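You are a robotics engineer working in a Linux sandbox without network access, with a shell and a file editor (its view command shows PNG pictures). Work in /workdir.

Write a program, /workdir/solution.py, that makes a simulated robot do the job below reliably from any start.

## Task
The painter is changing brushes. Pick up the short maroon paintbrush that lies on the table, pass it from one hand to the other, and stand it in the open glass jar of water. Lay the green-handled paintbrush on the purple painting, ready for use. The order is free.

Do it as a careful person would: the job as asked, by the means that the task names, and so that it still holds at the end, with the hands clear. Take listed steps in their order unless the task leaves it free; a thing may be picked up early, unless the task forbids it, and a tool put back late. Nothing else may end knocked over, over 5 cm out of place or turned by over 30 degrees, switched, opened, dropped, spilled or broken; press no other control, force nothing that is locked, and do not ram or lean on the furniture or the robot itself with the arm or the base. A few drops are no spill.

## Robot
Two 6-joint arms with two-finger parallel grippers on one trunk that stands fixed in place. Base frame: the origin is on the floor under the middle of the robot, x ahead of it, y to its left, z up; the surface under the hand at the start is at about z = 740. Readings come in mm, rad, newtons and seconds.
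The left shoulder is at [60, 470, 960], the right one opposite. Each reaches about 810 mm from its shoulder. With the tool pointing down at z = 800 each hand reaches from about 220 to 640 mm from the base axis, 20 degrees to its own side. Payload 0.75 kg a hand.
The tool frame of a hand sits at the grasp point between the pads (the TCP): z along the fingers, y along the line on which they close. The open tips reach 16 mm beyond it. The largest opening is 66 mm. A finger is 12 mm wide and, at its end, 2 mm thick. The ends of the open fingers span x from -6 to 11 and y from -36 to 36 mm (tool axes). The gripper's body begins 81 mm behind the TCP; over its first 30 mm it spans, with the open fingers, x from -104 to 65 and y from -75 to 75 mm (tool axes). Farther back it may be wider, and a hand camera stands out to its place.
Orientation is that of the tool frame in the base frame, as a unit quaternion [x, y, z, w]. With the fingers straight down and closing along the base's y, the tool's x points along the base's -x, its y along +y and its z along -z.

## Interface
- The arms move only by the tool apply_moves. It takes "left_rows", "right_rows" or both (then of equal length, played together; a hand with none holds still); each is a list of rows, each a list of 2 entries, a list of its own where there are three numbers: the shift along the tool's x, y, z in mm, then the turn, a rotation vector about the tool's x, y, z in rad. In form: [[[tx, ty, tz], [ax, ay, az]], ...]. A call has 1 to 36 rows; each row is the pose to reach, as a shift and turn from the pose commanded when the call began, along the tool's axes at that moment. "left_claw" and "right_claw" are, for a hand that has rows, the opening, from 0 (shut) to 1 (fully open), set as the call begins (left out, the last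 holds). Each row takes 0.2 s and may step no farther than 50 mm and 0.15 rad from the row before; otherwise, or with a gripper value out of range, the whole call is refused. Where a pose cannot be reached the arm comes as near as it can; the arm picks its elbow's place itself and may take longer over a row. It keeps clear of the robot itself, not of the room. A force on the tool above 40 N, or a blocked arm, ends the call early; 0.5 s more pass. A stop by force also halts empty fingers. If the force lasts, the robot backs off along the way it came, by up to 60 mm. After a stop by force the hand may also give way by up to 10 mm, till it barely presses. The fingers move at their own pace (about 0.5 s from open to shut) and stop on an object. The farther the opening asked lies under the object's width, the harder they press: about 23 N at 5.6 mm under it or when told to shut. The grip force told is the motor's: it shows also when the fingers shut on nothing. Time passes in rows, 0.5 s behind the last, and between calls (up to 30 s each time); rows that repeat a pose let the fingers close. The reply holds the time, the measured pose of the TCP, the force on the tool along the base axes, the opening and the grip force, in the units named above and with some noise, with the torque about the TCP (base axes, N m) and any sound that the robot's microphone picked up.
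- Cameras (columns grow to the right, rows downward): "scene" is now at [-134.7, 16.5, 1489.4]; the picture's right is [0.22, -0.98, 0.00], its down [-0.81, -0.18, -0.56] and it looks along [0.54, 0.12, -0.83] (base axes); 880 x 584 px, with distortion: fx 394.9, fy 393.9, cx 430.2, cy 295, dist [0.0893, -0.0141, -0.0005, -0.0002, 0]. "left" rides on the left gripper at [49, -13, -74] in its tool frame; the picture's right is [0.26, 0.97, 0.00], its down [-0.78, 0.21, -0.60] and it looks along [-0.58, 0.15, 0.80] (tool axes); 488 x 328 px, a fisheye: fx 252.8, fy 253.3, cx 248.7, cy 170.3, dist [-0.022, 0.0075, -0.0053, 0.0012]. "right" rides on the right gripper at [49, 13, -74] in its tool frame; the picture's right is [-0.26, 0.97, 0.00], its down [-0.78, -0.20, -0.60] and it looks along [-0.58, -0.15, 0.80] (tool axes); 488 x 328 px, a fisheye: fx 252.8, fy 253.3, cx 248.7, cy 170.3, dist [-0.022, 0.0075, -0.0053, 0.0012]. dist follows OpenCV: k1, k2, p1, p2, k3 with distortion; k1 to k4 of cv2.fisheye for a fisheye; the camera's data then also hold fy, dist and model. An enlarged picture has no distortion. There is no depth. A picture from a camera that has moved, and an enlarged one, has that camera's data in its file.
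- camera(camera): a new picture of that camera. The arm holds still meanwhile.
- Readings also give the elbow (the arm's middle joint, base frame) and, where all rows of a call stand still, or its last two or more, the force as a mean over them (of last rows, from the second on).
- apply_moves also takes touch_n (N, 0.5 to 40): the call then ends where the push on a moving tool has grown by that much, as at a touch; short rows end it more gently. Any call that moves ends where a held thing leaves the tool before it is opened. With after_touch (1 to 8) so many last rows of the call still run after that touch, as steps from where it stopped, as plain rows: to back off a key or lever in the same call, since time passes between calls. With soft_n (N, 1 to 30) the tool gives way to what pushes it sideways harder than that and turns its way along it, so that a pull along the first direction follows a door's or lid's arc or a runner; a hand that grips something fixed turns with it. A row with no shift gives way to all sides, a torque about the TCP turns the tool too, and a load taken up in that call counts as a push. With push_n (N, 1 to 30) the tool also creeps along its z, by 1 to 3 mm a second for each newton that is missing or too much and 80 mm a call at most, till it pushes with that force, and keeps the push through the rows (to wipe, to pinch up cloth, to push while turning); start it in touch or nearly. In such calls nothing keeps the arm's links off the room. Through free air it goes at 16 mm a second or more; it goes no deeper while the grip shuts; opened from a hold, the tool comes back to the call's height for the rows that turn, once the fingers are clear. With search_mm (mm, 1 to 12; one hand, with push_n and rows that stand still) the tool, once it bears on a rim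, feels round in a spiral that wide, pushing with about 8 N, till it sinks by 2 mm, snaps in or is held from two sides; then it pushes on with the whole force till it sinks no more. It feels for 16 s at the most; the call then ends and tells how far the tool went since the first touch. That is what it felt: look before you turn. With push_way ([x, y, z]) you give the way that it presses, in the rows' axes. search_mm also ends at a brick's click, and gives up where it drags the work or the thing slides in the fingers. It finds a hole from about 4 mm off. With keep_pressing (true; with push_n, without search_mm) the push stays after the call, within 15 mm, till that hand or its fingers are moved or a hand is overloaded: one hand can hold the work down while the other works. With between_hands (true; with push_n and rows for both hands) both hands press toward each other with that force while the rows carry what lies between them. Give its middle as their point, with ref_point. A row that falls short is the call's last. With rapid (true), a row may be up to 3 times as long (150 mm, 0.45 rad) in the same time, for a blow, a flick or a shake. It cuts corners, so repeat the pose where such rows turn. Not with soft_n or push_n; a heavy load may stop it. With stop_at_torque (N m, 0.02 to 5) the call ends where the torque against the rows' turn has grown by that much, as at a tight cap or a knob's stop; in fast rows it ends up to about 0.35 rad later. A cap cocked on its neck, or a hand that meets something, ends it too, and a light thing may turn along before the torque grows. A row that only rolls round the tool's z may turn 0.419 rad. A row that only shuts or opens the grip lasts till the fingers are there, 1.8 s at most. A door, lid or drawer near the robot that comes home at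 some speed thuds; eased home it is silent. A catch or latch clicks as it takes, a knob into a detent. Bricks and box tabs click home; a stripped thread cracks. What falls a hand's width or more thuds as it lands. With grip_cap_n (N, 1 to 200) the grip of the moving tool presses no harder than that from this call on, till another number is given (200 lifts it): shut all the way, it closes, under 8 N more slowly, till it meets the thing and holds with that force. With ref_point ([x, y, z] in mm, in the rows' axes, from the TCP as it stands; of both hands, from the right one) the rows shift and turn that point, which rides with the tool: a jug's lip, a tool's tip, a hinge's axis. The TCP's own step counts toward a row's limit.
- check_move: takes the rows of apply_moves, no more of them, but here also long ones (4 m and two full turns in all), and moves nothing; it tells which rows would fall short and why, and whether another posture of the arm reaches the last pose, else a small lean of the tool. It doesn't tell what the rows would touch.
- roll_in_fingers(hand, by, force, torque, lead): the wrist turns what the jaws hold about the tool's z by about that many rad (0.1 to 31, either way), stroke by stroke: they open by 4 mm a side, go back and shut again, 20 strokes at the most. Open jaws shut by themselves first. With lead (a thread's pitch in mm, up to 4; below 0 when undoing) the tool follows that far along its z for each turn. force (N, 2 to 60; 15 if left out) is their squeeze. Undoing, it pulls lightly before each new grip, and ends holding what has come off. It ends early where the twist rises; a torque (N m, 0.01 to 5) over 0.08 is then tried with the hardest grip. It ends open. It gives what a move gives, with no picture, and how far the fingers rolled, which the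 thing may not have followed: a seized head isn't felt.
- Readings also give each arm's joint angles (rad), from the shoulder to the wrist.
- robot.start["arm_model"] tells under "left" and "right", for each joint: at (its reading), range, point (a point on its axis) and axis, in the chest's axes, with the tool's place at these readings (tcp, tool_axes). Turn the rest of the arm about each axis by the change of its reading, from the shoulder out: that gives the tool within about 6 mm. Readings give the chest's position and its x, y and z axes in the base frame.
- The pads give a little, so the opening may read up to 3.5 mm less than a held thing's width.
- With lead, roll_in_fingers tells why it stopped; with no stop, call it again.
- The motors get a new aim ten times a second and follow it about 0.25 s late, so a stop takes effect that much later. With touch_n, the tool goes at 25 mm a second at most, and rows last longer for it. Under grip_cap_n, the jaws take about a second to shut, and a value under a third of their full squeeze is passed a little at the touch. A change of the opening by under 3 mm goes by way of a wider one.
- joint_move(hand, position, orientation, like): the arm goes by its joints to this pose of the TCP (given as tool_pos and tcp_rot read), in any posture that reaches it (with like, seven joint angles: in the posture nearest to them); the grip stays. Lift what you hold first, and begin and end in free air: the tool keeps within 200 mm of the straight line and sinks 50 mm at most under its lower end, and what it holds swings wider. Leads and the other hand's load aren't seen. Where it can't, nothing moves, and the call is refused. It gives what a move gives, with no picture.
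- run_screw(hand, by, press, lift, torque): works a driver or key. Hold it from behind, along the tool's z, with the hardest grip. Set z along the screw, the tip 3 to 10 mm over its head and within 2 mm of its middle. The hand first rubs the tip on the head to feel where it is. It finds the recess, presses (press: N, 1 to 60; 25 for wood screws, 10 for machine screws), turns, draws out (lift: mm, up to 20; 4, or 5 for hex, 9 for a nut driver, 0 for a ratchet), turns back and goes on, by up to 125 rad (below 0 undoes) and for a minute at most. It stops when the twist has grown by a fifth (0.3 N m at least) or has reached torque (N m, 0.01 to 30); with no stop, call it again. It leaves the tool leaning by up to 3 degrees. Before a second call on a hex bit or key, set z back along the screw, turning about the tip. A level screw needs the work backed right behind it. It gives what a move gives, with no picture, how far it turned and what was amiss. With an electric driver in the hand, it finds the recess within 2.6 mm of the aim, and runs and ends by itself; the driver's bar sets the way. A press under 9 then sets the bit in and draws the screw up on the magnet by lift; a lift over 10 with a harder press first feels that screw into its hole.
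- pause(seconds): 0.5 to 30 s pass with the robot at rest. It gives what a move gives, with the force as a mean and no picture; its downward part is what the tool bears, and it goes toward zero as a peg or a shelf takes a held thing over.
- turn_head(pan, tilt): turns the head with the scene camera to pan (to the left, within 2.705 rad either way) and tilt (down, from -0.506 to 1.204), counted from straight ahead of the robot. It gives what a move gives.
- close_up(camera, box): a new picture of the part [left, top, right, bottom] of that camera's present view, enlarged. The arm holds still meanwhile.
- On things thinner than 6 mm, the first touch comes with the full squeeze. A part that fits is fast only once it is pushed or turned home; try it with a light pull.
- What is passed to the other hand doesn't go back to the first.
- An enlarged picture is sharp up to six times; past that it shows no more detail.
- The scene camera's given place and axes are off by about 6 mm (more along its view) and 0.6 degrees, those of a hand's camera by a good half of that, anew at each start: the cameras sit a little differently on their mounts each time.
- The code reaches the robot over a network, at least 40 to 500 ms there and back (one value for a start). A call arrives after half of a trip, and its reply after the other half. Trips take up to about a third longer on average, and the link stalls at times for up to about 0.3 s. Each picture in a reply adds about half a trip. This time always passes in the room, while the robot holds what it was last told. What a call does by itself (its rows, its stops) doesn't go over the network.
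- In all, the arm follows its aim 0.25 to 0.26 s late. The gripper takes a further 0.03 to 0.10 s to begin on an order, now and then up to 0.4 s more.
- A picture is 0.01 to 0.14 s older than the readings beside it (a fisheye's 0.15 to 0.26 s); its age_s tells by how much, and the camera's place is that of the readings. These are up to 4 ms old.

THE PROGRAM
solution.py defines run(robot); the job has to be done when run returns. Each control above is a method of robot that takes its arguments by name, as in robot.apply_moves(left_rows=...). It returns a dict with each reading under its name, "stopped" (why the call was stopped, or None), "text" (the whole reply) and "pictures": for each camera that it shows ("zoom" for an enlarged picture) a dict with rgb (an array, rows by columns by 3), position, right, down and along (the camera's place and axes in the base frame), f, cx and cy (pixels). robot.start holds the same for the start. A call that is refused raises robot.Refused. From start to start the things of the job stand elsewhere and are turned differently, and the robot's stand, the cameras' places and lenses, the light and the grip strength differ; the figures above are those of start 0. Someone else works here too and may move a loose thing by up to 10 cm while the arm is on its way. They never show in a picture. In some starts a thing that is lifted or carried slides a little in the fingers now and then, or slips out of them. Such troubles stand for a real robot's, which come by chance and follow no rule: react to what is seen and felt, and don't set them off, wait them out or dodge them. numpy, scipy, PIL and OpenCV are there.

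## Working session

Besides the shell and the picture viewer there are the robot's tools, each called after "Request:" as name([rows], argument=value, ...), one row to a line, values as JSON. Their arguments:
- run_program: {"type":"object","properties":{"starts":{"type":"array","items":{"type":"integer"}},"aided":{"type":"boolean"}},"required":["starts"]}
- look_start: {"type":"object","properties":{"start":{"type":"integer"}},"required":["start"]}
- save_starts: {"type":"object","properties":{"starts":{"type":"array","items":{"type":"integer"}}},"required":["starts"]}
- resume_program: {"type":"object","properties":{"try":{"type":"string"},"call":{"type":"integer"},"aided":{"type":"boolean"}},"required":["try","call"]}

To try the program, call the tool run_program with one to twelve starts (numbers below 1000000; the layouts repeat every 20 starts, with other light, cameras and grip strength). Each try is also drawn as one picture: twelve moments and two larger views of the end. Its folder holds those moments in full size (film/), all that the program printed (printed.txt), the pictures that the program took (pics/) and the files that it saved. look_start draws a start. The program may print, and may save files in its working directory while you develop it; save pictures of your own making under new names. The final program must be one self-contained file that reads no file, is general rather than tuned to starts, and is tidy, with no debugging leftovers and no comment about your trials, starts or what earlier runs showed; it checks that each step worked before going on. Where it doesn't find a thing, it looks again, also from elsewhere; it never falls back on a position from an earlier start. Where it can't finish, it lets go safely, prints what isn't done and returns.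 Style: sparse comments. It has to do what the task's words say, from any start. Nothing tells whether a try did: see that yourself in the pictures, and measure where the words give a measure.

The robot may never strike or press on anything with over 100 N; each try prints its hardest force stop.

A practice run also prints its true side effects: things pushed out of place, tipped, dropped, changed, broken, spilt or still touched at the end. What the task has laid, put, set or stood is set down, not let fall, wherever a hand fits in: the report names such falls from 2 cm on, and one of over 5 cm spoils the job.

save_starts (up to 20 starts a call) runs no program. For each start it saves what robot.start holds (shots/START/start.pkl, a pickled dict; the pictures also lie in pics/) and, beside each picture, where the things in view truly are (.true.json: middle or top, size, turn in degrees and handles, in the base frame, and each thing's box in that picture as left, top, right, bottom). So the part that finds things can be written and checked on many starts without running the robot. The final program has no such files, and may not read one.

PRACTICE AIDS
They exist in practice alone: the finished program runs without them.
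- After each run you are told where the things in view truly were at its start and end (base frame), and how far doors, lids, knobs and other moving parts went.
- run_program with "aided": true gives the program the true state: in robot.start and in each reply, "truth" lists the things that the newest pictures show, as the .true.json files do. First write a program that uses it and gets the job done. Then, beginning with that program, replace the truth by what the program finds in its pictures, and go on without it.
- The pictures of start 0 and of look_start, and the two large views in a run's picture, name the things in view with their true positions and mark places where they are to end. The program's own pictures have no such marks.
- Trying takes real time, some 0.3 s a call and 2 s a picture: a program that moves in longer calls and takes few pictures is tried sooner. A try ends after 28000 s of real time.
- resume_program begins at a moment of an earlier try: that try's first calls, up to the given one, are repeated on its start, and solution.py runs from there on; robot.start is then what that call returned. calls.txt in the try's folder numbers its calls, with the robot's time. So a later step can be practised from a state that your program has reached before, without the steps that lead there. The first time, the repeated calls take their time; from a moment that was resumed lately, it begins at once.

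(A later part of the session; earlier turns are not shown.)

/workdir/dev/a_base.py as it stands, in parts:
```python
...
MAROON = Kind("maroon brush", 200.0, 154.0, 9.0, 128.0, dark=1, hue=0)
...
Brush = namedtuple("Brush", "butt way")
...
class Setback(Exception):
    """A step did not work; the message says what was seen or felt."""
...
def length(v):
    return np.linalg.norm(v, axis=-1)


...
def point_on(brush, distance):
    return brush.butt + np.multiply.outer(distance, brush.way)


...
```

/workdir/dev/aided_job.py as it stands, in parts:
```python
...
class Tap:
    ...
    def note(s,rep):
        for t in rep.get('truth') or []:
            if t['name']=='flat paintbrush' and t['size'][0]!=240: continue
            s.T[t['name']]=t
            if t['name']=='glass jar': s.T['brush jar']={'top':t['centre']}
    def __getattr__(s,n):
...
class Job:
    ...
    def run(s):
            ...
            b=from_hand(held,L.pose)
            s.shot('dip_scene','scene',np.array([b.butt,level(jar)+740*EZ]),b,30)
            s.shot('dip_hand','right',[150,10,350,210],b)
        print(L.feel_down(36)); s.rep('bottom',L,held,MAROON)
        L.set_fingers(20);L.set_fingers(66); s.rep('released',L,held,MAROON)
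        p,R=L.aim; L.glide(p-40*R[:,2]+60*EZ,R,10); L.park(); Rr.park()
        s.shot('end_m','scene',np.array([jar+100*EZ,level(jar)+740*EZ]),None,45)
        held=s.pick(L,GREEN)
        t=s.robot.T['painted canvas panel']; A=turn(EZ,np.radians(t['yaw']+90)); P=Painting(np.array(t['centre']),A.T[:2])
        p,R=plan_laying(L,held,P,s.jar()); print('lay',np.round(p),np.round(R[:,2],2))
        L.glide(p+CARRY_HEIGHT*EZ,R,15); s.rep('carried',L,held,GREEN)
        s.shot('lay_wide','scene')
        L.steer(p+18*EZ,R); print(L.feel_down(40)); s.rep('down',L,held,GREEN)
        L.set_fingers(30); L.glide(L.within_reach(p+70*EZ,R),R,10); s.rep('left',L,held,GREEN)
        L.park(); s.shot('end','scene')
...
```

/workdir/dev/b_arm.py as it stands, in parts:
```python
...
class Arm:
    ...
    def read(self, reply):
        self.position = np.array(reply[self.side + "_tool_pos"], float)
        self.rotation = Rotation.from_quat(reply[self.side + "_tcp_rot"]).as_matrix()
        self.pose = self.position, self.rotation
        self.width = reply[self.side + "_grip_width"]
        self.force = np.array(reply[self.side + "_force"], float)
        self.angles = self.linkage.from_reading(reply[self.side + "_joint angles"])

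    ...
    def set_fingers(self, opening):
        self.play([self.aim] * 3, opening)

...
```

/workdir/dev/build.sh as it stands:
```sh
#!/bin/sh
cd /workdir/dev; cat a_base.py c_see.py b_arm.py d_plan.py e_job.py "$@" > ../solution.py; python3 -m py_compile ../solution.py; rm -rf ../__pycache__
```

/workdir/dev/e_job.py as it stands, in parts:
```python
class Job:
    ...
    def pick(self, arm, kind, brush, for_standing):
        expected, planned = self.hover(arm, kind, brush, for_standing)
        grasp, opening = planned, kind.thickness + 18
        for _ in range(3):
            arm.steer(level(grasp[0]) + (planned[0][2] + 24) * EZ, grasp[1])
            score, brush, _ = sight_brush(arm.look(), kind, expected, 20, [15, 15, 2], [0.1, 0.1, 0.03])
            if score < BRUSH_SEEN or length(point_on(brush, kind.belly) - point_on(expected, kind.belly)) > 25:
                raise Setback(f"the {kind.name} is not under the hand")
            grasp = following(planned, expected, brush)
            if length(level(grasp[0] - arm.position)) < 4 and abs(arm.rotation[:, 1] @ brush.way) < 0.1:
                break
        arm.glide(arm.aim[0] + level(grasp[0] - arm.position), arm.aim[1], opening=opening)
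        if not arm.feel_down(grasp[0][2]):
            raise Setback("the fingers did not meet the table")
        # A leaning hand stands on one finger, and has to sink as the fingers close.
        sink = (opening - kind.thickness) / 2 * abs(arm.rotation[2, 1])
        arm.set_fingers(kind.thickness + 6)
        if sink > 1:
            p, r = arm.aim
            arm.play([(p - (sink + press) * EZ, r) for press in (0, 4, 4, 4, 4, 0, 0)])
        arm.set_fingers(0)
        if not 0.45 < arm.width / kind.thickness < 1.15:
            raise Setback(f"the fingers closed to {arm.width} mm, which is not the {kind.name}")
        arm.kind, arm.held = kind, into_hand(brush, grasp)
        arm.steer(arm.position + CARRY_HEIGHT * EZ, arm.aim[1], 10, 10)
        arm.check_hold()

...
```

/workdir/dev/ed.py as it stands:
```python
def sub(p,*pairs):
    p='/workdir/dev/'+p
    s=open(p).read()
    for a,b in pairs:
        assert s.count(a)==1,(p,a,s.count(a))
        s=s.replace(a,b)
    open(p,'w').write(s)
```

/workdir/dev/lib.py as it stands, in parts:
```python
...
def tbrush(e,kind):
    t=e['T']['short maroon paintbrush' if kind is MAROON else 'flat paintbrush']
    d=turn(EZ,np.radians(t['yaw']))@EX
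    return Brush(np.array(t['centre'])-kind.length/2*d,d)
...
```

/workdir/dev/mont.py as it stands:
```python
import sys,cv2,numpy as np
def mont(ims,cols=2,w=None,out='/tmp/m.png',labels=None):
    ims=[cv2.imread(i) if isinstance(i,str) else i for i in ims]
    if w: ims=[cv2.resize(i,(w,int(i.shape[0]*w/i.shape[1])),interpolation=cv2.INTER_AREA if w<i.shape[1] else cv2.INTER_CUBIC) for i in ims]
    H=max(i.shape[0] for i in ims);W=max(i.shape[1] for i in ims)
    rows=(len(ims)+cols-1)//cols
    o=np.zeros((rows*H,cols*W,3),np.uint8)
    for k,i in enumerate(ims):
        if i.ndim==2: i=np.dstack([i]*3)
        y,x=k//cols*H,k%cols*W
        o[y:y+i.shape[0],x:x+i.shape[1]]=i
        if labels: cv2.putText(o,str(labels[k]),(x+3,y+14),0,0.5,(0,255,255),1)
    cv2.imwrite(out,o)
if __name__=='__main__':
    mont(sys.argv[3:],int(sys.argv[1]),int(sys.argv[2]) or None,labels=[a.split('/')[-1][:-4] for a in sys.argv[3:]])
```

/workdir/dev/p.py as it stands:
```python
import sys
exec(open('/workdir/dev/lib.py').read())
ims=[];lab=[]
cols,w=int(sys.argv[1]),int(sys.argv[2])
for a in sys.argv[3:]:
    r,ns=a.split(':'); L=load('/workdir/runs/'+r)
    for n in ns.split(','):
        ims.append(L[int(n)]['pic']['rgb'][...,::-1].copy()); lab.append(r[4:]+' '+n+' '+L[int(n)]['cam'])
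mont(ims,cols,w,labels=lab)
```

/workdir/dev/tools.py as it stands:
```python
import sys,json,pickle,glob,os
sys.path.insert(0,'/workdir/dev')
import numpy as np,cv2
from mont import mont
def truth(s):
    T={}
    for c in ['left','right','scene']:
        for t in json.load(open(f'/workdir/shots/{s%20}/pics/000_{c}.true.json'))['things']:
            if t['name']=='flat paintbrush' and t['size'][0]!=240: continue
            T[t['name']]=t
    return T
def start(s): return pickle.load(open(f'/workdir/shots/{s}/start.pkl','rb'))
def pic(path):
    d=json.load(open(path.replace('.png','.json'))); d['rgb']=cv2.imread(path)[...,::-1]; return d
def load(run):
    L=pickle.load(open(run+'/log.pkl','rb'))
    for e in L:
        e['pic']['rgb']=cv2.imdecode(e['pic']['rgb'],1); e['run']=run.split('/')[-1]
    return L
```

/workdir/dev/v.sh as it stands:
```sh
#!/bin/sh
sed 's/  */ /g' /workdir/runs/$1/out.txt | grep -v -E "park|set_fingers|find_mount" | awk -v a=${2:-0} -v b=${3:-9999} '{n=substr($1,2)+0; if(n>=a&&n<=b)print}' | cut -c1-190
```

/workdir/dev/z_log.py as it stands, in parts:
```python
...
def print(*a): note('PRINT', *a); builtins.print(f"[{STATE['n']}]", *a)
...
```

```bash
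cd /workdir; python3 - <<'E'
exec(open('dev/ed.py').read())
sub('e_job.py',("kind, expected, 20, [15, 15, 2]","kind, expected, 28, [15, 15, 2]"),("point_on(expected, kind.belly)) > 25","point_on(expected, kind.belly)) > 35"))
import sys; sys.path.insert(0,'dev')
from tools import *
for s in range(20):
    st=start(s); T=truth(s)
    g=lambda n:(np.round(T[n].get('centre',T[n].get('top'))[:2]).astype(int).tolist(),round(T[n]['yaw'])) if n in T else None
    print(s,np.round(st['left_tool_pos']),np.round(st['right_tool_pos']),g('short maroon paintbrush'),g('glass jar') or g('brush jar'),g('flat paintbrush'),g('painted canvas panel'))
E
head -c 600 runs/010_start40/calls.txt | head -3; ls runs/010_start40
```

```text
0 [ 418.  320. 1012.] [351. -41. 985.] ([282, -180], -150) ([370, -28], -165) ([255, 364], 77) ([460, 230], 180)
1 [386. 295. 992.] [ 290.   -5. 1042.] ([484, -141], -128) ([344, -83], 89) ([328, 511], 4) ([460, 230], 180)
2 [ 446.  375. 1023.] [350. -54. 960.] ([448, -269], -136) ([521, -51], -65) ([357, 589], 69) ([560, 230], -180)
3 [365. 251. 964.] [351. -36. 994.] ([441, -150], 147) ([301, -56], 94) ([241, 309], -89) ([510, 230], 180)
4 [ 400.  329. 1047.] [ 349.  -58. 1011.] ([596, -261], -39) ([474, 28], -12) ([269, 325], -95) ([460, 280], 180)
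5 [ 354.  224. 1048.] [ 347.  -69. 1030.] ([539, -219], -139) ([475, -25], 128) ([360, 457], -14) ([510, 230], 180)
6 [385. 432. 983.] [287.  30. 928.] ([348, -153], -147) ([318, -23], 1) ([295, 552], 99) ([460, 230], -180)
7 [ 345.  237. 1031.] [ 401. -118.  961.] ([311, -128], -147) ([557, -21], 25) ([287, 146], -115) ([510, 230], 180)
8 [ 325.  141. 1019.] [ 393. -144.  971.] ([659, -322], -77) ([476, -8], -141) ([365, 238], -81) ([610, 230], -180)
9 [409. 266. 958.] [ 341.  -96. 1024.] ([496, -154], -162) ([364, -11], -124) ([309, 341], -90) ([510, 230], -180)
10 [448. 333. 992.] [ 290.   -7. 1056.] ([463, -203], 151) ([346, -67], -11) ([282, 503], 96) ([510, 230], 180)
11 [407. 243. 957.] [ 346. -691.  975.] ([650, -218], 1) ([513, -31], 4) ([312, 223], -94) ([510, 230], 180)
12 [ 361.  211. 1002.] [ 333. -120. 1016.] ([474, -141], 162) ([529, -43], -75) ([315, 265], -93) ([510, 230], 180)
13 [ 353.   34. 1010.] [ 428. -372.  993.] ([289, -414], -130) ([305, -266], -116) ([613, 241], 29) ([523, -127], 135)
14 [445. 289. 978.] [284. -56. 930.] ([386, -158], -155) ([348, -6], 90) ([322, 263], -80) ([510, 230], -180)
15 [452. 257. 975.] [ 339. -100.  971.] ([358, -129], -161) ([520, -51], -165) ([287, 280], -112) ([510, 230], 180)
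16 [ 445.  351. 1050.] [ 344.  -84. 1003.] ([449, -168], -10) ([349, -68], 130) ([230, 290], -70) ([460, 280], 180)
17 [ 470.  371. 1012.] [287. -38. 929.] ([310, -122], 147) ([463, -41], -93) ([256, 373], 105) ([460, 230], 180)
18 [ 448.  295. 1019.] [ 354. -680.  962.] ([536, -229], -21) ([512, -107], -116) ([306, 373], -79) ([510, 230], 180)
19 [ 359.  267. 1022.] [348. -66. 989.] ([444, -95], 169) ([495, -3], -90) ([248, 336], -86) ([510, 230], 180)
1 1.8 s apply_moves
2 2.9 s pause
3 5.2 s apply_moves
calls.txt
film
film.png
log.pkl
out.txt
pics
printed.txt
solution.py
```

```bash
cd /workdir; python3 - <<'E'
import sys; sys.path.insert(0,'dev')
from tools import *
tab=[[round(v) for v in list(start(s)['left_tool_pos'])+list(start(s)['right_tool_pos'])] for s in range(20)]
open('dev/y_fault.py','w').write('''

HOMES = np.array(%r)
def after_moves(arm, count, action):
    play, left = arm.play, [count]
    def g(*a, **k):
        play(*a, **k); left[0] -= 1
        if left[0] == 0: action(arm)
    arm.play = g
def drop(arm):
    print('FAULT drop'); arm.set_fingers(25); arm.set_fingers(0); raise Setback('injected: the thing left the tool')
def loosen(arm):
    print('FAULT loosen'); row = {arm.side + '_rows': [[[0, 0, 0], [0, 0, 0]]] * 8}
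    arm.robot.apply_moves(**row, grip_cap_n=1); arm.robot.apply_moves(**row, grip_cap_n=200)
def once(cls, name, before):
    f, done = getattr(cls, name), []
    def g(*a, **k):
        if not done:
            done.append(1); a = before(*a) or a
        return f(*a, **k)
    setattr(cls, name, g)
def hide(name, when):
    f = globals()[name]
    globals()[name] = lambda *a: (0.0, f(*a)[1]) if when(*a) else f(*a)
def inject(fault):
    scene = lambda v: v.origin[2] > 1400
    if fault == 'giver drop': once(Job, 'hand_over', lambda j, a: after_moves(a, 2, drop))
    if fault == 'giver drop high': once(Job, 'hand_over', lambda j, a: after_moves(a, 1, drop))
    if fault == 'taker drop': once(Job, 'stand_in_jar', lambda j, a: drop(a))
    if fault == 'taker drop high': once(Job, 'stand_in_jar', lambda j, a: after_moves(a, 1, drop))
    if fault == 'jar drop': once(Job, 'stand_in_jar', lambda j, a: after_moves(a, 2, drop))
    if fault == 'green drop': once(Job, 'lay_on_painting', lambda j, a: drop(a))
    if fault == 'loosen':
        once(Job, 'hand_over', lambda j, a: loosen(a)); once(Job, 'stand_in_jar', lambda j, a: loosen(a))
    if fault == 'hide maroon': hide('find_lying', lambda v, k, *a: scene(v) and k is MAROON)
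    if fault == 'no maroon': hide('find_lying', lambda v, k, *a: k is MAROON)
    if fault == 'hide jar': hide('find_jar', lambda v, *a: scene(v))
    if fault == 'hide painting': hide('find_painting', lambda v, *a: scene(v))
    if fault == 'moved brushes':
        f, seen = Job.pick, []
        def g(j, arm, kind, b, s):
            if kind not in seen: seen.append(kind); b = Brush(b.butt + [60, -75, 0], b.way)
            return f(j, arm, kind, b, s)
        Job.pick = g
    if fault == 'moved jar':
        def shift(j, arm):
            j.jar = j.jar + [-50, 80, 0]; j.jar_has_moved = lambda: delattr(j, 'jar_has_moved')
        once(Job, 'stand_in_jar', shift)
    if fault == 'far jar':
        once(Job, 'stand_in_jar', lambda *a: globals().update(plan_lean=lambda *a: None))
_run = run
def run(robot):
    layout = length(HOMES - [*robot.start['left_tool_pos'], *robot.start['right_tool_pos']]).argmin()
    builtins.print('FAULT', layout, FAULTS.get(layout)); inject(FAULTS.get(layout)); _run(robot)
''' % tab)
E
echo "FAULTS={1:'giver drop',2:'taker drop',10:'green drop',12:'hide maroon',14:'hide jar',15:'moved brushes',17:'hide painting',7:'moved jar',9:'loosen',5:'no maroon',8:'taker drop high',4:'far jar'}" > dev/y_table.py; dev/build.sh z_log.py y_fault.py y_table.py
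```

```text
(no output)
```

Request:
run_program(starts=[1,2,10,12,14,15,17,7,9,5,8,4], aided=true)

```text
start 1: the program ran to its end; ended at 455 s after 291 calls; force stops 0; side effects: none; picture: runs/011_start1/film.png
truly, at the start (base frame, mm): short maroon paintbrush middle [484.0, -141.0, 744.0], turned -128.0 degrees; brush jar top [344.0, -83.0, 744.0], turned 89.0 degrees; flat paintbrush middle [328.0, 511.0, 747.0], turned 4.0 degrees; painted canvas panel middle [460.0, 230.0, 742.0], turned 180.0 degrees; glass jar middle [344.0, -83.0, 791.0], turned 89.0 degrees; sky blue paint pot middle [490.0, 469.0, 751.0], turned 116.0 degrees; mauve paint pot middle [532.0, 468.0, 751.0], turned 5.0 degrees; black paint pot middle [491.0, 511.0, 751.0], turned 5.0 degrees; pink paint pot middle [574.0, 467.0, 751.0], turned -32.0 degrees; grey paint pot middle [533.0, 510.0, 751.0], turned -32.0 degrees; paint palette middle [596.0, 488.0, 748.0], turned 179.0 degrees; red paint pot middle [575.0, 509.0, 751.0], turned -69.0 degrees; ice blue paint pot middle [616.0, 466.0, 751.0], turned 116.0 degrees; coral paint pot middle [617.0, 508.0, 751.0], turned 5.0 degrees; violet paint pot middle [658.0, 465.0, 751.0], turned 42.0 degrees; cream paint pot middle [659.0, 507.0, 751.0], turned 5.0 degrees
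truly, at the end (base frame, mm): short maroon paintbrush middle [542.0, 88.0, 748.0], turned 5.0 degrees; brush jar top [344.0, -83.0, 744.0], turned 89.0 degrees; flat paintbrush middle [457.0, 247.0, 751.0], turned 45.0 degrees; painted canvas panel middle [462.0, 228.0, 742.0], turned 180.0 degrees; sky blue paint pot middle [490.0, 469.0, 751.0], turned 116.0 degrees; black paint pot middle [491.0, 511.0, 751.0], turned 5.0 degrees; mauve paint pot middle [532.0, 468.0, 751.0], turned 5.0 degrees; grey paint pot middle [533.0, 510.0, 751.0], turned -32.0 degrees; paint rag middle [467.0, 679.0, 749.0], its own corners [[536.0, 772.0, 743.0], [401.0, 778.0, 755.0], [401.0, 583.0, 754.0], [539.0, 584.0, 750.0]], 63% lying open; pink paint pot middle [574.0, 467.0, 751.0], turned -32.0 degrees; red paint pot middle [575.0, 509.0, 751.0], turned -69.0 degrees; paint palette middle [596.0, 488.0, 748.0], turned 179.0 degrees
FAULT 1 giver drop
[103] FAULT drop
[105] Setback: injected: the thing left the tool
[133] Setback: the maroon brush is not under the hand
[162] Setback: the maroon brush is not under the hand
[190] Setback: the maroon brush is not under the hand
[221] Setback: the maroon brush is not under the hand
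[248] Setback: the maroon brush is not under the hand
[276] Setback: the maroon brush is not under the hand
[291] Not done: the maroon brush was not seen standing in the jar.

start 2: the program ran to its end; ended at 392 s after 277 calls; force stops 0; side effects: none; picture: runs/011_start2/film.png
truly, at the start (base frame, mm): short maroon paintbrush middle [448.0, -269.0, 744.0], turned -136.0 degrees; brush jar top [521.0, -51.0, 744.0], turned -65.0 degrees; flat paintbrush middle [357.0, 589.0, 747.0], turned 69.0 degrees; painted canvas panel middle [560.0, 230.0, 742.0], turned -180.0 degrees; glass jar middle [521.0, -51.0, 791.0], turned -65.0 degrees; sky blue paint pot middle [590.0, 469.0, 751.0], turned 116.0 degrees; black paint pot middle [591.0, 511.0, 751.0], turned 5.0 degrees; mauve paint pot middle [632.0, 468.0, 751.0], turned 5.0 degrees; grey paint pot middle [633.0, 510.0, 751.0], turned -32.0 degrees; pink paint pot middle [674.0, 467.0, 751.0], turned -32.0 degrees; red paint pot middle [675.0, 509.0, 751.0], turned -69.0 degrees; paint palette middle [696.0, 488.0, 748.0], turned 179.0 degrees; ice blue paint pot middle [716.0, 467.0, 751.0], turned 116.0 degrees; coral paint pot middle [717.0, 509.0, 751.0], turned 5.0 degrees; violet paint pot middle [758.0, 466.0, 751.0], turned 42.0 degrees; paint rag middle [567.0, 680.0, 749.0], its own corners [[636.0, 772.0, 743.0], [501.0, 778.0, 755.0], [500.0, 583.0, 754.0], [639.0, 584.0, 750.0]], 63% lying open
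truly, at the end (base frame, mm): short maroon paintbrush middle [536.0, -54.0, 834.0], turned 161.0 degrees; flat paintbrush middle [552.0, 235.0, 751.0], turned 63.0 degrees; painted canvas panel middle [555.0, 232.0, 742.0], turned -180.0 degrees; sky blue paint pot middle [590.0, 469.0, 751.0], turned 116.0 degrees; black paint pot middle [591.0, 511.0, 751.0], turned 5.0 degrees
FAULT 2 taker drop
[164] FAULT drop
[166] Setback: injected: the thing left the tool
[277] Done: the green brush lies on the painting and the maroon brush stands in the jar.

start 10: the program ran to its end; ended at 418 s after 263 calls; force stops 0; side effects: none; picture: runs/011_start10/film.png
truly, at the start (base frame, mm): short maroon paintbrush middle [463.0, -203.0, 744.0], turned 151.0 degrees; brush jar top [346.0, -67.0, 744.0], turned -11.0 degrees; flat paintbrush middle [282.0, 503.0, 747.0], turned 96.0 degrees; painted canvas panel middle [510.0, 230.0, 742.0], turned 180.0 degrees; glass jar middle [346.0, -67.0, 791.0], turned -11.0 degrees; sky blue paint pot middle [540.0, 469.0, 751.0], turned 116.0 degrees; mauve paint pot middle [582.0, 468.0, 751.0], turned 5.0 degrees; black paint pot middle [541.0, 511.0, 751.0], turned 5.0 degrees; pink paint pot middle [624.0, 467.0, 751.0], turned -32.0 degrees; grey paint pot middle [583.0, 510.0, 751.0], turned -32.0 degrees; red paint pot middle [625.0, 509.0, 751.0], turned -69.0 degrees; paint palette middle [646.0, 488.0, 748.0], turned 179.0 degrees; ice blue paint pot middle [666.0, 466.0, 751.0], turned 116.0 degrees; coral paint pot middle [667.0, 508.0, 751.0], turned 5.0 degrees; violet paint pot middle [708.0, 465.0, 751.0], turned 42.0 degrees; cream paint pot middle [709.0, 507.0, 751.0], turned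 5.0 degrees
truly, at the end (base frame, mm): short maroon paintbrush middle [327.0, -62.0, 841.0], turned -11.0 degrees; brush jar top [346.0, -67.0, 744.0], turned -11.0 degrees; flat paintbrush middle [508.0, 218.0, 751.0], turned 93.0 degrees; painted canvas panel middle [514.0, 230.0, 742.0], turned -180.0 degrees; sky blue paint pot middle [540.0, 469.0, 751.0], turned 116.0 degrees; black paint pot middle [541.0, 511.0, 751.0], turned 5.0 degrees; mauve paint pot middle [582.0, 468.0, 751.0], turned 5.0 degrees; grey paint pot middle [583.0, 510.0, 751.0], turned -32.0 degrees
FAULT 10 green drop
[51] FAULT drop
[53] Setback: injected: the thing left the tool
[263] Done: the green brush lies on the painting and the maroon brush stands in the jar.

start 12: the program ran to its end; ended at 325 s after 231 calls; force stops 0; side effects: none; picture: runs/011_start12/film.png
truly, at the start (base frame, mm): short maroon paintbrush middle [474.0, -141.0, 744.0], turned 162.0 degrees; flat paintbrush middle [315.0, 265.0, 747.0], turned -93.0 degrees; painted canvas panel middle [510.0, 230.0, 742.0], turned 180.0 degrees; glass jar middle [529.0, -43.0, 791.0], turned -75.0 degrees; sky blue paint pot middle [540.0, 469.0, 751.0], turned 116.0 degrees; mauve paint pot middle [582.0, 468.0, 751.0], turned 5.0 degrees; black paint pot middle [541.0, 511.0, 751.0], turned 5.0 degrees
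truly, at the end (base frame, mm): short maroon paintbrush middle [510.0, -44.0, 841.0], turned -3.0 degrees; brush jar top [529.0, -43.0, 744.0], turned -75.0 degrees; flat paintbrush middle [515.0, 223.0, 751.0], turned -88.0 degrees; painted canvas panel middle [513.0, 230.0, 742.0], turned 180.0 degrees; sky blue paint pot middle [540.0, 469.0, 751.0], turned 116.0 degrees; black paint pot middle [541.0, 511.0, 751.0], turned 5.0 degrees; mauve paint pot middle [582.0, 468.0, 751.0], turned 5.0 degrees; grey paint pot middle [583.0, 510.0, 751.0], turned -32.0 degrees
FAULT 12 hide maroon
[231] Done: the green brush lies on the painting and the maroon brush stands in the jar.

start 14: the program ran to its end; ended at 406 s after 273 calls; force stops 0; side effects: none; picture: runs/011_start14/film.png
truly, at the start (base frame, mm): short maroon paintbrush middle [386.0, -158.0, 744.0], turned -155.0 degrees; brush jar top [348.0, -6.0, 744.0], turned 90.0 degrees; flat paintbrush middle [322.0, 263.0, 747.0], turned -80.0 degrees; painted canvas panel middle [510.0, 230.0, 742.0], turned -180.0 degrees; glass jar middle [348.0, -6.0, 791.0], turned 90.0 degrees; sky blue paint pot middle [540.0, 469.0, 751.0], turned 116.0 degrees; mauve paint pot middle [582.0, 468.0, 751.0], turned 5.0 degrees; black paint pot middle [541.0, 511.0, 751.0], turned 5.0 degrees; pink paint pot middle [624.0, 467.0, 751.0], turned -32.0 degrees; grey paint pot middle [583.0, 510.0, 751.0], turned -32.0 degrees; paint palette middle [646.0, 488.0, 748.0], turned 179.0 degrees; ice blue paint pot middle [666.0, 467.0, 751.0], turned 116.0 degrees; red paint pot middle [625.0, 509.0, 751.0], turned -69.0 degrees; coral paint pot middle [667.0, 509.0, 751.0], turned 5.0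 degrees; violet paint pot middle [708.0, 466.0, 751.0], turned 42.0 degrees; cream paint pot middle [709.0, 508.0, 751.0], turned 5.0 degrees
truly, at the end (base frame, mm): short maroon paintbrush middle [346.0, 14.0, 842.0], turned -82.0 degrees; brush jar top [348.0, -6.0, 744.0], turned 90.0 degrees; flat paintbrush middle [506.0, 224.0, 751.0], turned -74.0 degrees; painted canvas panel middle [513.0, 231.0, 742.0], turned -180.0 degrees; sky blue paint pot middle [540.0, 469.0, 751.0], turned 116.0 degrees; black paint pot middle [541.0, 511.0, 751.0], turned 5.0 degrees; mauve paint pot middle [582.0, 468.0, 751.0], turned 5.0 degrees; grey paint pot middle [583.0, 510.0, 751.0], turned -32.0 degrees
FAULT 14 hide jar
[273] Done: the green brush lies on the painting and the maroon brush stands in the jar.

start 15: the program ran to its end; ended at 324 s after 218 calls; force stops 0; side effects: none; picture: runs/011_start15/film.png
truly, at the start (base frame, mm): short maroon paintbrush middle [358.0, -129.0, 744.0], turned -161.0 degrees; brush jar top [520.0, -51.0, 744.0], turned -165.0 degrees; flat paintbrush middle [287.0, 280.0, 747.0], turned -112.0 degrees; painted canvas panel middle [510.0, 230.0, 742.0], turned 180.0 degrees; glass jar middle [520.0, -51.0, 791.0], turned -165.0 degrees; sky blue paint pot middle [540.0, 469.0, 751.0], turned 116.0 degrees; mauve paint pot middle [582.0, 468.0, 751.0], turned 5.0 degrees; black paint pot middle [541.0, 511.0, 751.0], turned 5.0 degrees; pink paint pot middle [624.0, 467.0, 751.0], turned -32.0 degrees; grey paint pot middle [583.0, 510.0, 751.0], turned -32.0 degrees; ice blue paint pot middle [666.0, 466.0, 751.0], turned 116.0 degrees; paint palette middle [646.0, 488.0, 748.0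], turned 179.0 degrees; red paint pot middle [625.0, 509.0, 751.0], turned -69.0 degrees; violet paint pot middle [708.0, 465.0, 751.0], turned 42.0 degrees; coral paint pot middle [667.0, 508.0, 751.0], turned 5.0 degrees; lid middle [700.0, -150.0, 747.0], turned 180.0 degrees
truly, at the end (base frame, mm): short maroon paintbrush middle [506.0, -47.0, 833.0], turned -13.0 degrees; flat paintbrush middle [509.0, 225.0, 751.0], turned -120.0 degrees; painted canvas panel middle [506.0, 232.0, 742.0], turned 180.0 degrees; sky blue paint pot middle [540.0, 469.0, 751.0], turned 116.0 degrees; black paint pot middle [541.0, 511.0, 751.0], turned 5.0 degrees; mauve paint pot middle [582.0, 468.0, 751.0], turned 5.0 degrees; grey paint pot middle [583.0, 510.0, 751.0], turned -32.0 degrees
FAULT 15 moved brushes
[218] Done: the green brush lies on the painting and the maroon brush stands in the jar.

start 17: the program ran to its end; ended at 1192 s after 724 calls; force stops 0; side effects: none; picture: runs/011_start17/film.png
truly, at the start (base frame, mm): short maroon paintbrush middle [310.0, -122.0, 744.0], turned 147.0 degrees; brush jar top [463.0, -41.0, 744.0], turned -93.0 degrees; flat paintbrush middle [256.0, 373.0, 747.0], turned 105.0 degrees; painted canvas panel middle [460.0, 230.0, 742.0], turned 180.0 degrees; glass jar middle [463.0, -41.0, 791.0], turned -93.0 degrees; sky blue paint pot middle [490.0, 469.0, 751.0], turned 116.0 degrees; mauve paint pot middle [532.0, 468.0, 751.0], turned 5.0 degrees; black paint pot middle [491.0, 511.0, 751.0], turned 5.0 degrees; pink paint pot middle [574.0, 467.0, 751.0], turned -32.0 degrees; grey paint pot middle [533.0, 510.0, 751.0], turned -32.0 degrees; paint palette middle [596.0,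 488.0, 748.0], turned 179.0 degrees; red paint pot middle [575.0, 509.0, 751.0], turned -69.0 degrees; ice blue paint pot middle [616.0, 466.0, 751.0], turned 116.0 degrees; coral paint pot middle [617.0, 508.0, 751.0], turned 5.0 degrees; violet paint pot middle [658.0, 465.0, 751.0], turned 42.0 degrees; cream paint pot middle [659.0, 507.0, 751.0], turned 5.0 degrees
truly, at the end (base frame, mm): short maroon paintbrush middle [482.0, -46.0, 842.0], turned 162.0 degrees; brush jar top [463.0, -41.0, 744.0], turned -93.0 degrees; flat paintbrush middle [316.0, 4.0, 747.0], turned 109.0 degrees; painted canvas panel middle [499.0, 232.0, 742.0], turned -180.0 degrees; sky blue paint pot middle [490.0, 469.0, 751.0], turned 116.0 degrees; black paint pot middle [491.0, 511.0, 751.0], turned 5.0 degrees; mauve paint pot middle [532.0, 468.0, 751.0], turned 5.0 degrees; grey paint pot middle [533.0, 510.0, 751.0], turned -32.0 degrees; paint rag middle [467.0, 679.0, 749.0], its own corners [[536.0, 772.0, 743.0], [401.0, 778.0, 755.0], [401.0, 583.0, 754.0], [539.0, 584.0, 750.0]], 63% lying open; pink paint pot middle [574.0, 467.0, 751.0], turned -32.0 degrees; red paint pot middle [575.0, 509.0, 751.0], turned -69.0 degrees; paint palette middle [596.0, 488.0, 748.0], turned 179.0 degrees
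FAULT 17 hide painting
[724] Not done: the green brush was not seen lying on the painting.

start 7: the program ran to its end; ended at 351 s after 232 calls; force stops 0; side effects: none; picture: runs/011_start7/film.png
truly, at the start (base frame, mm): short maroon paintbrush middle [311.0, -128.0, 744.0], turned -147.0 degrees; brush jar top [557.0, -21.0, 744.0], turned 25.0 degrees; flat paintbrush middle [287.0, 146.0, 747.0], turned -115.0 degrees; painted canvas panel middle [510.0, 230.0, 742.0], turned 180.0 degrees; glass jar middle [557.0, -21.0, 791.0], turned 25.0 degrees; lid middle [700.0, -150.0, 747.0], turned 180.0 degrees; sky blue paint pot middle [540.0, 469.0, 751.0], turned 116.0 degrees; mauve paint pot middle [582.0, 468.0, 751.0], turned 5.0 degrees; black paint pot middle [541.0, 511.0, 751.0], turned 5.0 degrees
truly, at the end (base frame, mm): short maroon paintbrush middle [576.0, -24.0, 840.0], turned 177.0 degrees; brush jar top [557.0, -21.0, 744.0], turned 25.0 degrees; flat paintbrush middle [529.0, 219.0, 751.0], turned -119.0 degrees; painted canvas panel middle [510.0, 230.0, 742.0], turned 180.0 degrees; sky blue paint pot middle [540.0, 469.0, 751.0], turned 116.0 degrees; black paint pot middle [541.0, 511.0, 751.0], turned 5.0 degrees; mauve paint pot middle [582.0, 468.0, 751.0], turned 5.0 degrees; grey paint pot middle [583.0, 510.0, 751.0], turned -32.0 degrees; paint rag middle [517.0, 679.0, 749.0], its own corners [[586.0, 772.0, 743.0], [451.0, 778.0, 755.0], [451.0, 583.0, 754.0], [589.0, 584.0, 750.0]], 63% lying open
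FAULT 7 moved jar
[162] Setback: the jar has shifted
[232] Done: the green brush lies on the painting and the maroon brush stands in the jar.

start 9: the program ran to its end; ended at 340 s after 213 calls; force stops 0; side effects: none; picture: runs/011_start9/film.png
truly, at the start (base frame, mm): short maroon paintbrush middle [496.0, -154.0, 744.0], turned -162.0 degrees; brush jar top [364.0, -11.0, 744.0], turned -124.0 degrees; flat paintbrush middle [309.0, 341.0, 747.0], turned -90.0 degrees; painted canvas panel middle [510.0, 230.0, 742.0], turned -180.0 degrees; glass jar middle [364.0, -11.0, 791.0], turned -124.0 degrees; sky blue paint pot middle [540.0, 469.0, 751.0], turned 116.0 degrees; mauve paint pot middle [582.0, 468.0, 751.0], turned 5.0 degrees; black paint pot middle [541.0, 511.0, 751.0], turned 5.0 degrees; pink paint pot middle [624.0, 467.0, 751.0], turned -32.0 degrees; grey paint pot middle [583.0, 510.0, 751.0], turned -32.0 degrees; paint palette middle [646.0, 488.0, 748.0], turned 179.0 degrees; red paint pot middle [625.0, 509.0, 751.0], turned -69.0 degrees; ice blue paint pot middle [666.0, 467.0, 751.0], turned 116.0 degrees; coral paint pot middle [667.0, 509.0, 751.0], turned 5.0 degrees; violet paint pot middle [708.0, 466.0, 751.0], turned 42.0 degrees; cream paint pot middle [709.0, 508.0, 751.0], turned 5.0 degrees
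truly, at the end (base frame, mm): short maroon paintbrush middle [380.0, 0.0, 841.0], turned -149.0 degrees; brush jar top [364.0, -11.0, 744.0], turned -124.0 degrees; flat paintbrush middle [513.0, 236.0, 751.0], turned -95.0 degrees; painted canvas panel middle [505.0, 232.0, 742.0], turned -180.0 degrees; sky blue paint pot middle [540.0, 469.0, 751.0], turned 116.0 degrees; black paint pot middle [541.0, 511.0, 751.0], turned 5.0 degrees; mauve paint pot middle [582.0, 468.0, 751.0], turned 5.0 degrees; grey paint pot middle [583.0, 510.0, 751.0], turned -32.0 degrees
FAULT 9 loosen
[112] FAULT loosen
[147] FAULT loosen
[213] Done: the green brush lies on the painting and the maroon brush stands in the jar.

start 5: the program ran to its end; ended at 310 s after 209 calls; force stops 0; side effects: none; picture: runs/011_start5/film.png
truly, at the start (base frame, mm): short maroon paintbrush middle [539.0, -219.0, 744.0], turned -139.0 degrees; brush jar top [475.0, -25.0, 744.0], turned 128.0 degrees; flat paintbrush middle [360.0, 457.0, 747.0], turned -14.0 degrees; painted canvas panel middle [510.0, 230.0, 742.0], turned 180.0 degrees; glass jar middle [475.0, -25.0, 791.0], turned 128.0 degrees; sky blue paint pot middle [540.0, 469.0, 751.0], turned 116.0 degrees; mauve paint pot middle [582.0, 468.0, 751.0], turned 5.0 degrees
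truly, at the end (base frame, mm): short maroon paintbrush middle [539.0, -219.0, 744.0], turned -139.0 degrees; brush jar top [475.0, -25.0, 744.0], turned 128.0 degrees; flat paintbrush middle [513.0, 214.0, 751.0], turned -40.0 degrees; painted canvas panel middle [506.0, 226.0, 742.0], turned 180.0 degrees; sky blue paint pot middle [540.0, 469.0, 751.0], turned 116.0 degrees; black paint pot middle [541.0, 511.0, 751.0], turned 5.0 degrees; mauve paint pot middle [582.0, 468.0, 751.0], turned 5.0 degrees; grey paint pot middle [583.0, 510.0, 751.0], turned -32.0 degrees
FAULT 5 no maroon
[113] Setback: the maroon brush is nowhere to be seen
[157] Setback: the maroon brush is nowhere to be seen
[201] Setback: the maroon brush is nowhere to be seen
[209] Not done: the maroon brush was not seen standing in the jar.

start 8: the program ran to its end; ended at 519 s after 322 calls; force stops 5, the hardest at 52 N; side effects: none; picture: runs/011_start8/film.png
truly, at the start (base frame, mm): short maroon paintbrush middle [659.0, -322.0, 744.0], turned -77.0 degrees; flat paintbrush middle [365.0, 238.0, 747.0], turned -81.0 degrees; painted canvas panel middle [610.0, 230.0, 742.0], turned -180.0 degrees; glass jar middle [476.0, -8.0, 791.0], turned -141.0 degrees
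truly, at the end (base frame, mm): short maroon paintbrush middle [327.0, -102.0, 744.0], turned 7.0 degrees; brush jar top [476.0, -8.0, 744.0], turned -141.0 degrees; flat paintbrush middle [619.0, 231.0, 751.0], turned -108.0 degrees; painted canvas panel middle [600.0, 234.0, 742.0], turned 180.0 degrees; tablet middle [171.0, 886.0, 1034.0], turned -178.0 degrees
FAULT 8 taker drop high
[169] FAULT drop
[171] Setback: injected: the thing left the tool
[197] Setback: the left arm was stopped: stopped in row 21 (left hand): the force on the tool passed its limit at 52 N (the readings are from after the stop); the commanded pose is now the measured one
[215] Setback: the left hand does not see the maroon brush
[240] Setback: the left arm was stopped: stopped in row 20 (left hand): the force on the tool passed its limit at 47 N (the readings are from after the stop); the commanded pose is now the measured one
[263] Setback: the left arm was stopped: stopped in row 21 (left hand): the force on the tool passed its limit at 52 N (the readings are from after the stop); the commanded pose is now the measured one
[286] Setback: the left arm was stopped: stopped in row 22 (left hand): the force on the tool passed its limit at 47 N (the readings are from after the stop); the commanded pose is now the measured one
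[309] Setback: the left arm was stopped: stopped in row 22 (left hand): the force on the tool passed its limit at 47 N (the readings are from after the stop); the commanded pose is now the measured one
[322] Not done: the maroon brush was not seen standing in the jar.

start 4: the program ran to its end; ended at 306 s after 188 calls; force stops 0; side effects: none; picture: runs/011_start4/film.png
truly, at the start (base frame, mm): short maroon paintbrush middle [596.0, -261.0, 744.0], turned -39.0 degrees; brush jar top [474.0, 28.0, 744.0], turned -12.0 degrees; flat paintbrush middle [269.0, 325.0, 747.0], turned -95.0 degrees; painted canvas panel middle [460.0, 280.0, 742.0], turned 180.0 degrees; glass jar middle [474.0, 28.0, 791.0], turned -12.0 degrees; sky blue paint pot middle [490.0, 519.0, 751.0], turned 116.0 degrees; mauve paint pot middle [532.0, 518.0, 751.0], turned 5.0 degrees; black paint pot middle [491.0, 561.0, 751.0], turned 5.0 degrees; pink paint pot middle [574.0, 517.0, 751.0], turned -32.0 degrees; grey paint pot middle [533.0, 560.0, 751.0], turned -32.0 degrees; lid middle [650.0, -100.0, 747.0], turned 180.0 degrees; ice blue paint pot middle [616.0, 516.0, 751.0], turned 116.0 degrees; paint palette middle [596.0, 538.0, 748.0], turned 179.0 degrees; red paint pot middle [575.0, 559.0, 751.0], turned -69.0 degrees; coral paint pot middle [617.0, 558.0, 751.0], turned 5.0 degrees; violet paint pot middle [658.0, 515.0, 751.0], turned 42.0 degrees
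truly, at the end (base frame, mm): short maroon paintbrush middle [372.0, 3.0, 744.0], turned -45.0 degrees; brush jar top [474.0, 28.0, 744.0], turned -12.0 degrees; flat paintbrush middle [487.0, 277.0, 751.0], turned -90.0 degrees; painted canvas panel middle [461.0, 280.0, 742.0], turned 180.0 degrees; sky blue paint pot middle [490.0, 519.0, 751.0], turned 116.0 degrees; black paint pot middle [491.0, 561.0, 751.0], turned 5.0 degrees; mauve paint pot middle [532.0, 518.0, 751.0], turned 5.0 degrees; grey paint pot middle [533.0, 560.0, 751.0], turned -32.0 degrees; pink paint pot middle [574.0, 517.0, 751.0], turned -32.0 degrees; red paint pot middle [575.0, 559.0, 751.0], turned -69.0 degrees
FAULT 4 far jar
[134] Setback: the left arm does not reach the jar
[138] Setback: the left arm does not reach the jar
[142] Setback: the left arm does not reach the jar
[146] Setback: the left arm does not reach the jar
[150] Setback: the left arm does not reach the jar
[154] Setback: the left arm does not reach the jar
[158] Setback: the left arm does not reach the jar
[188] Not done: the maroon brush was not seen standing in the jar.
```

```bash
cd /workdir; dev/v.sh 011_start1 105 165; echo; dev/v.sh 011_start8 170 242; python3 dev/p.py 3 500 011_start1:24,25,31 011_start8:28,37,38
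```

```text
[105 155s] PRINT Setback: injected: the thing left the tool
[105 155s] > Job.recover
[109 158s] sight_brush pic19 m -> (0.00 None None) 0.0s
[117 176s] > Job.survey
[121 177s] find_jar -> (0.46 [341. -69. 842.]) 3.7s
[121 177s] > Job.green_lies_on_painting
[121 177s] find_painting -> (0.80 P([454. 246. 744.],[ 0. 100. 0.])) 0.3s
[122 177s] find_lying pic23 g -> (0.95 B([370.3 177.5 747. ],[70.6 70.9 0. ])) 0.6s
[122 177s] Job.green_lies_on_painting -> True 1.0s
[122 177s] > Job.fetch m
[122 177s] find_lying m -> (0.57 B([439.8 94.6 744.5],[99.6 9.4 0. ])) 1.6s
[122 177s] plan_lean -> 0.00 0.0s
[122 177s] plan_lean -> 0.00 0.0s
[122 177s] plan_grasps m -> ((0.96 ([563.3 106.3 755.3] x[-93.5 -8.9 -34.2]z[ 34. 3.2 -94. ]))) 0.1s
[122 177s] plan_grasps m -> () 0.0s
[122 177s] plan_grasps m -> ((0.96 ([563.3 106.3 755.3] x[-93.5 -8.9 -34.2]z[ 34. 3.2 -94. ]))) 0.1s
[124 191s] Arm.travel left at [446. 95.6 901.8] lag [-0.8 0.4 -5.2] w 66.0 F [ 6.7 -5.8 5.2] q [-0. 1.4 -0.9] 
[125 191s] find_jar pic24 -> (0.46 [340. -69. 842.]) 0.2s
[126 191s] find_lying pic25 m -> (0.71 B([442.1 79. 750.9],[99.6 9. -1.7])) 1.0s
[126 191s] find_jar pic25 -> (0.01 [388. -87. 834.]) 0.2s
[126 191s] plan_grasps m -> ((1.24 ([567.3 93.4 759.5] x[-97.7 -13.6 -16.7]z[ 19.7 -25.5 -94.7]))) 0.1s
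[132 202s] Arm.steer left at [566.5 94.9 784.5] lag [-1.3 2. -4.2] w 40.0 F [ 6. -4.4 4.5] q [-0.1 1. -0.7] 
[133 202s] sight_brush pic26 m -> (0.00 None None) 0.0s
[133 202s] PRINT Setback: the maroon brush is not under the hand
[133 202s] > Job.recover
[144 220s] > Job.survey
[148 221s] find_jar -> (0.46 [341. -69. 842.]) 3.8s
[148 221s] > Job.green_lies_on_painting
[148 221s] find_painting -> (0.80 P([454. 246. 744.],[ 0. 100. 0.])) 0.3s
[149 221s] find_lying pic30 g -> (0.95 B([370.5 177.7 747. ],[70.6 70.8 0. ])) 0.7s
[149 221s] Job.green_lies_on_painting -> True 1.0s
[149 221s] > Job.fetch m
[149 221s] find_lying m -> (0.57 B([439.9 94.6 744.5],[99.6 9.5 0. ])) 1.6s
[149 221s] plan_lean -> 0.00 0.0s
[149 221s] plan_lean -> 0.00 0.0s
[149 221s] plan_grasps m -> ((0.96 ([563.4 106.3 755.3] x[-93.5 -8.9 -34.2]z[ 34. 3.2 -94. ]))) 0.1s
[149 221s] plan_grasps m -> () 0.0s
[149 221s] plan_grasps m -> ((0.96 ([563.4 106.3 755.3] x[-93.5 -8.9 -34.2]z[ 34. 3.2 -94. ]))) 0.1s
[151 235s] Arm.travel left at [446.8 96.6 899. ] lag [-0. 1.4 -8. ] w 66.0 F [ 9. -6.9 4.6] q [-0. 1.4 -0.9] 
[152 235s] find_jar pic31 -> (0.46 [340. -69. 842.]) 0.2s
[153 235s] find_lying pic32 m -> (0.59 B([441.7 78.8 751.6],[99.5 9. -4.3])) 0.6s
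[153 235s] find_jar pic32 -> (0.01 [387. -81. 834.]) 0.2s
[153 235s] plan_grasps m -> ((1.24 ([566.8 93.2 757. ] x[-97.7 -13.6 -16.7]z[ 19.7 -25.5 -94.7]))) 0.1s
[161 248s] Arm.steer left at [566.8 93.6 779.8] lag [ -4.7 3.7 -10.2] w 40.0 F [-23.4 16.6 1.8] q [-0.1 1. -0.7] 
[162 248s] sight_brush pic33 m -> (0.00 None None) 0.0s
[162 248s] PRINT Setback: the maroon brush is not under the hand
[162 248s] > Job.recover

[170 244s] TEXT apply_moves ['heard: thud, thud']
[171 246s] PRINT Setback: injected: the thing left the tool
[171 246s] > Job.recover
[176 251s] sight_brush pic28 m -> (0.00 None None) 0.0s
[182 265s] > Job.survey
[186 266s] find_jar -> (0.46 [488. -4. 842.]) 4.5s
[186 266s] > Job.green_lies_on_painting
[186 266s] find_painting -> (0.82 P([610. 240. 744.],[-5.2 99.9 0. ])) 0.4s
[187 266s] find_lying pic32 g -> (0.68 B([668.8 353.8 747. ],[-29.6 -95.5 -0. ])) 1.1s
[187 266s] Job.green_lies_on_painting -> True 1.5s
[187 266s] > Job.fetch m
[187 266s] find_lying m -> (0.20 B([637.4 302.3 744.5],[-22.9 -97.3 0. ])) 1.7s
[189 278s] Arm.travel left at [ 298.6 301.7 1007.6] lag [-1.4 1.7 -2.4] w 65.9 F [-8.8 7.2 -4.1] q [ 0. 1.7 -0. ] 
[190 278s] find_lying pic33 m -> (0.00 None) 0.6s
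[192 284s] Arm.travel left at [ 297.2 568.2 1007.5] lag [-2.8 -1.8 -2.5] w 65.9 F [-4.5 -3.2 -0.5] q [-0. 1.7 0. ] 
[193 284s] find_lying pic34 m -> (0.36 B([290.8 566.8 744.5],[-4.3 99.9 0. ])) 1.3s
[196 289s] plan_grasps m -> ((1.17 ([287.8 636.7 756. ] x[-4.3 99.9 0. ]z[ 0. 0. -100.]))) 0.0s
[196 289s] plan_grasps m -> ((1.17 ([287.8 636.7 756. ] x[-4.3 99.9 0. ]z[ 0. 0. -100.]))) 0.0s
[197 294s] TEXT apply_moves ['stopped in row 21 (left hand): the force on the tool passed its limit at 52 N (the readings are from after the stop); the commanded pose is now the measured one
[197 294s] PRINT Setback: the left arm was stopped: stopped in row 21 (left hand): the force on the tool passed its limit at 52 N (the readings are from after the stop); the commanded pose i
[197 294s] > Job.recover
[206 309s] > Job.survey
[210 310s] find_jar -> (0.46 [488. -4. 842.]) 4.2s
[210 310s] > Job.green_lies_on_painting
[210 310s] find_painting -> (0.82 P([610. 240. 744.],[-5.2 99.9 0. ])) 0.4s
[211 310s] find_lying pic38 g -> (0.66 B([668.8 353.9 747. ],[-29.6 -95.5 -0. ])) 1.2s
[211 310s] Job.green_lies_on_painting -> True 1.6s
[211 310s] > Job.fetch m
[211 310s] find_lying m -> (0.35 B([640.2 300.1 744.6],[-25.4 -96.7 -0. ])) 1.5s
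[211 310s] plan_grasps m -> ((1.65 ([619.4 233.2 755.6] x[-25.4 -96.7 0. ]z[ 26.7 -7. -96.1]))) 0.0s
[211 310s] plan_grasps m -> ((1.65 ([619.4 233.2 755.6] x[-25.4 -96.7 0. ]z[ 26.7 -7. -96.1]))) 0.0s
[213 326s] Arm.travel left at [555.3 185. 899. ] lag [-2.5 1.2 -8. ] w 65.9 F [ 7.6 -3.8 4.8] q [-0. 1.6 -1.8] 
[214 326s] find_jar pic39 -> (0.48 [488. -4. 842.]) 0.2s
[215 326s] find_lying pic40 m -> (0.00 None) 0.4s
[215 326s] PRINT Setback: the left hand does not see the maroon brush
[215 326s] > Job.recover
[225 343s] > Job.survey
[229 344s] find_jar -> (0.46 [488. -4. 842.]) 4.2s
[229 344s] > Job.green_lies_on_painting
[229 344s] find_painting -> (0.82 P([610. 240. 744.],[-5.2 99.9 0. ])) 0.3s
[230 344s] find_lying pic44 g -> (0.68 B([668.9 354. 747. ],[-29.6 -95.5 -0. ])) 1.0s
[230 344s] Job.green_lies_on_painting -> True 1.3s
[230 344s] > Job.fetch m
[230 344s] find_lying m -> (0.21 B([638. 301.8 744.5],[-23.4 -97.2 0. ])) 1.3s
[232 356s] Arm.travel left at [ 297.7 302.5 1006.8] lag [-2.3 2.5 -3.2] w 65.9 F [-8.8 7.8 -3.5] q [-0. 1.7 -0. ] 
[233 356s] find_lying pic45 m -> (0.00 None) 0.5s
[235 360s] Arm.travel left at [ 297. 568.3 1007.3] lag [-3. -1.7 -2.7] w 65.9 F [-9.9 -4.8 -1.4] q [-0. 1.7 -0. ] 
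[236 360s] find_lying pic46 m -> (0.35 B([291. 579.6 744.5],[-4.9 99.9 0. ])) 0.7s
[239 366s] plan_grasps m -> ((1.18 ([287.6 649.5 756. ] x[-4.9 99.9 0. ]z[ 0. 0. -100.]))) 0.0s
[239 366s] plan_grasps m -> ((1.18 ([287.6 649.5 756. ] x[-4.9 99.9 0. ]z[ 0. 0. -100.]))) 0.0s
[240 370s] TEXT apply_moves ['stopped in row 20 (left hand): the force on the tool passed its limit at 47 N (the readings are from after the stop); the commanded pose is now the measured one
[240 370s] PRINT Setback: the left arm was stopped: stopped in row 20 (left hand): the force on the tool passed its limit at 47 N (the readings are from after the stop); the commanded pose i
[240 370s] > Job.recover
```

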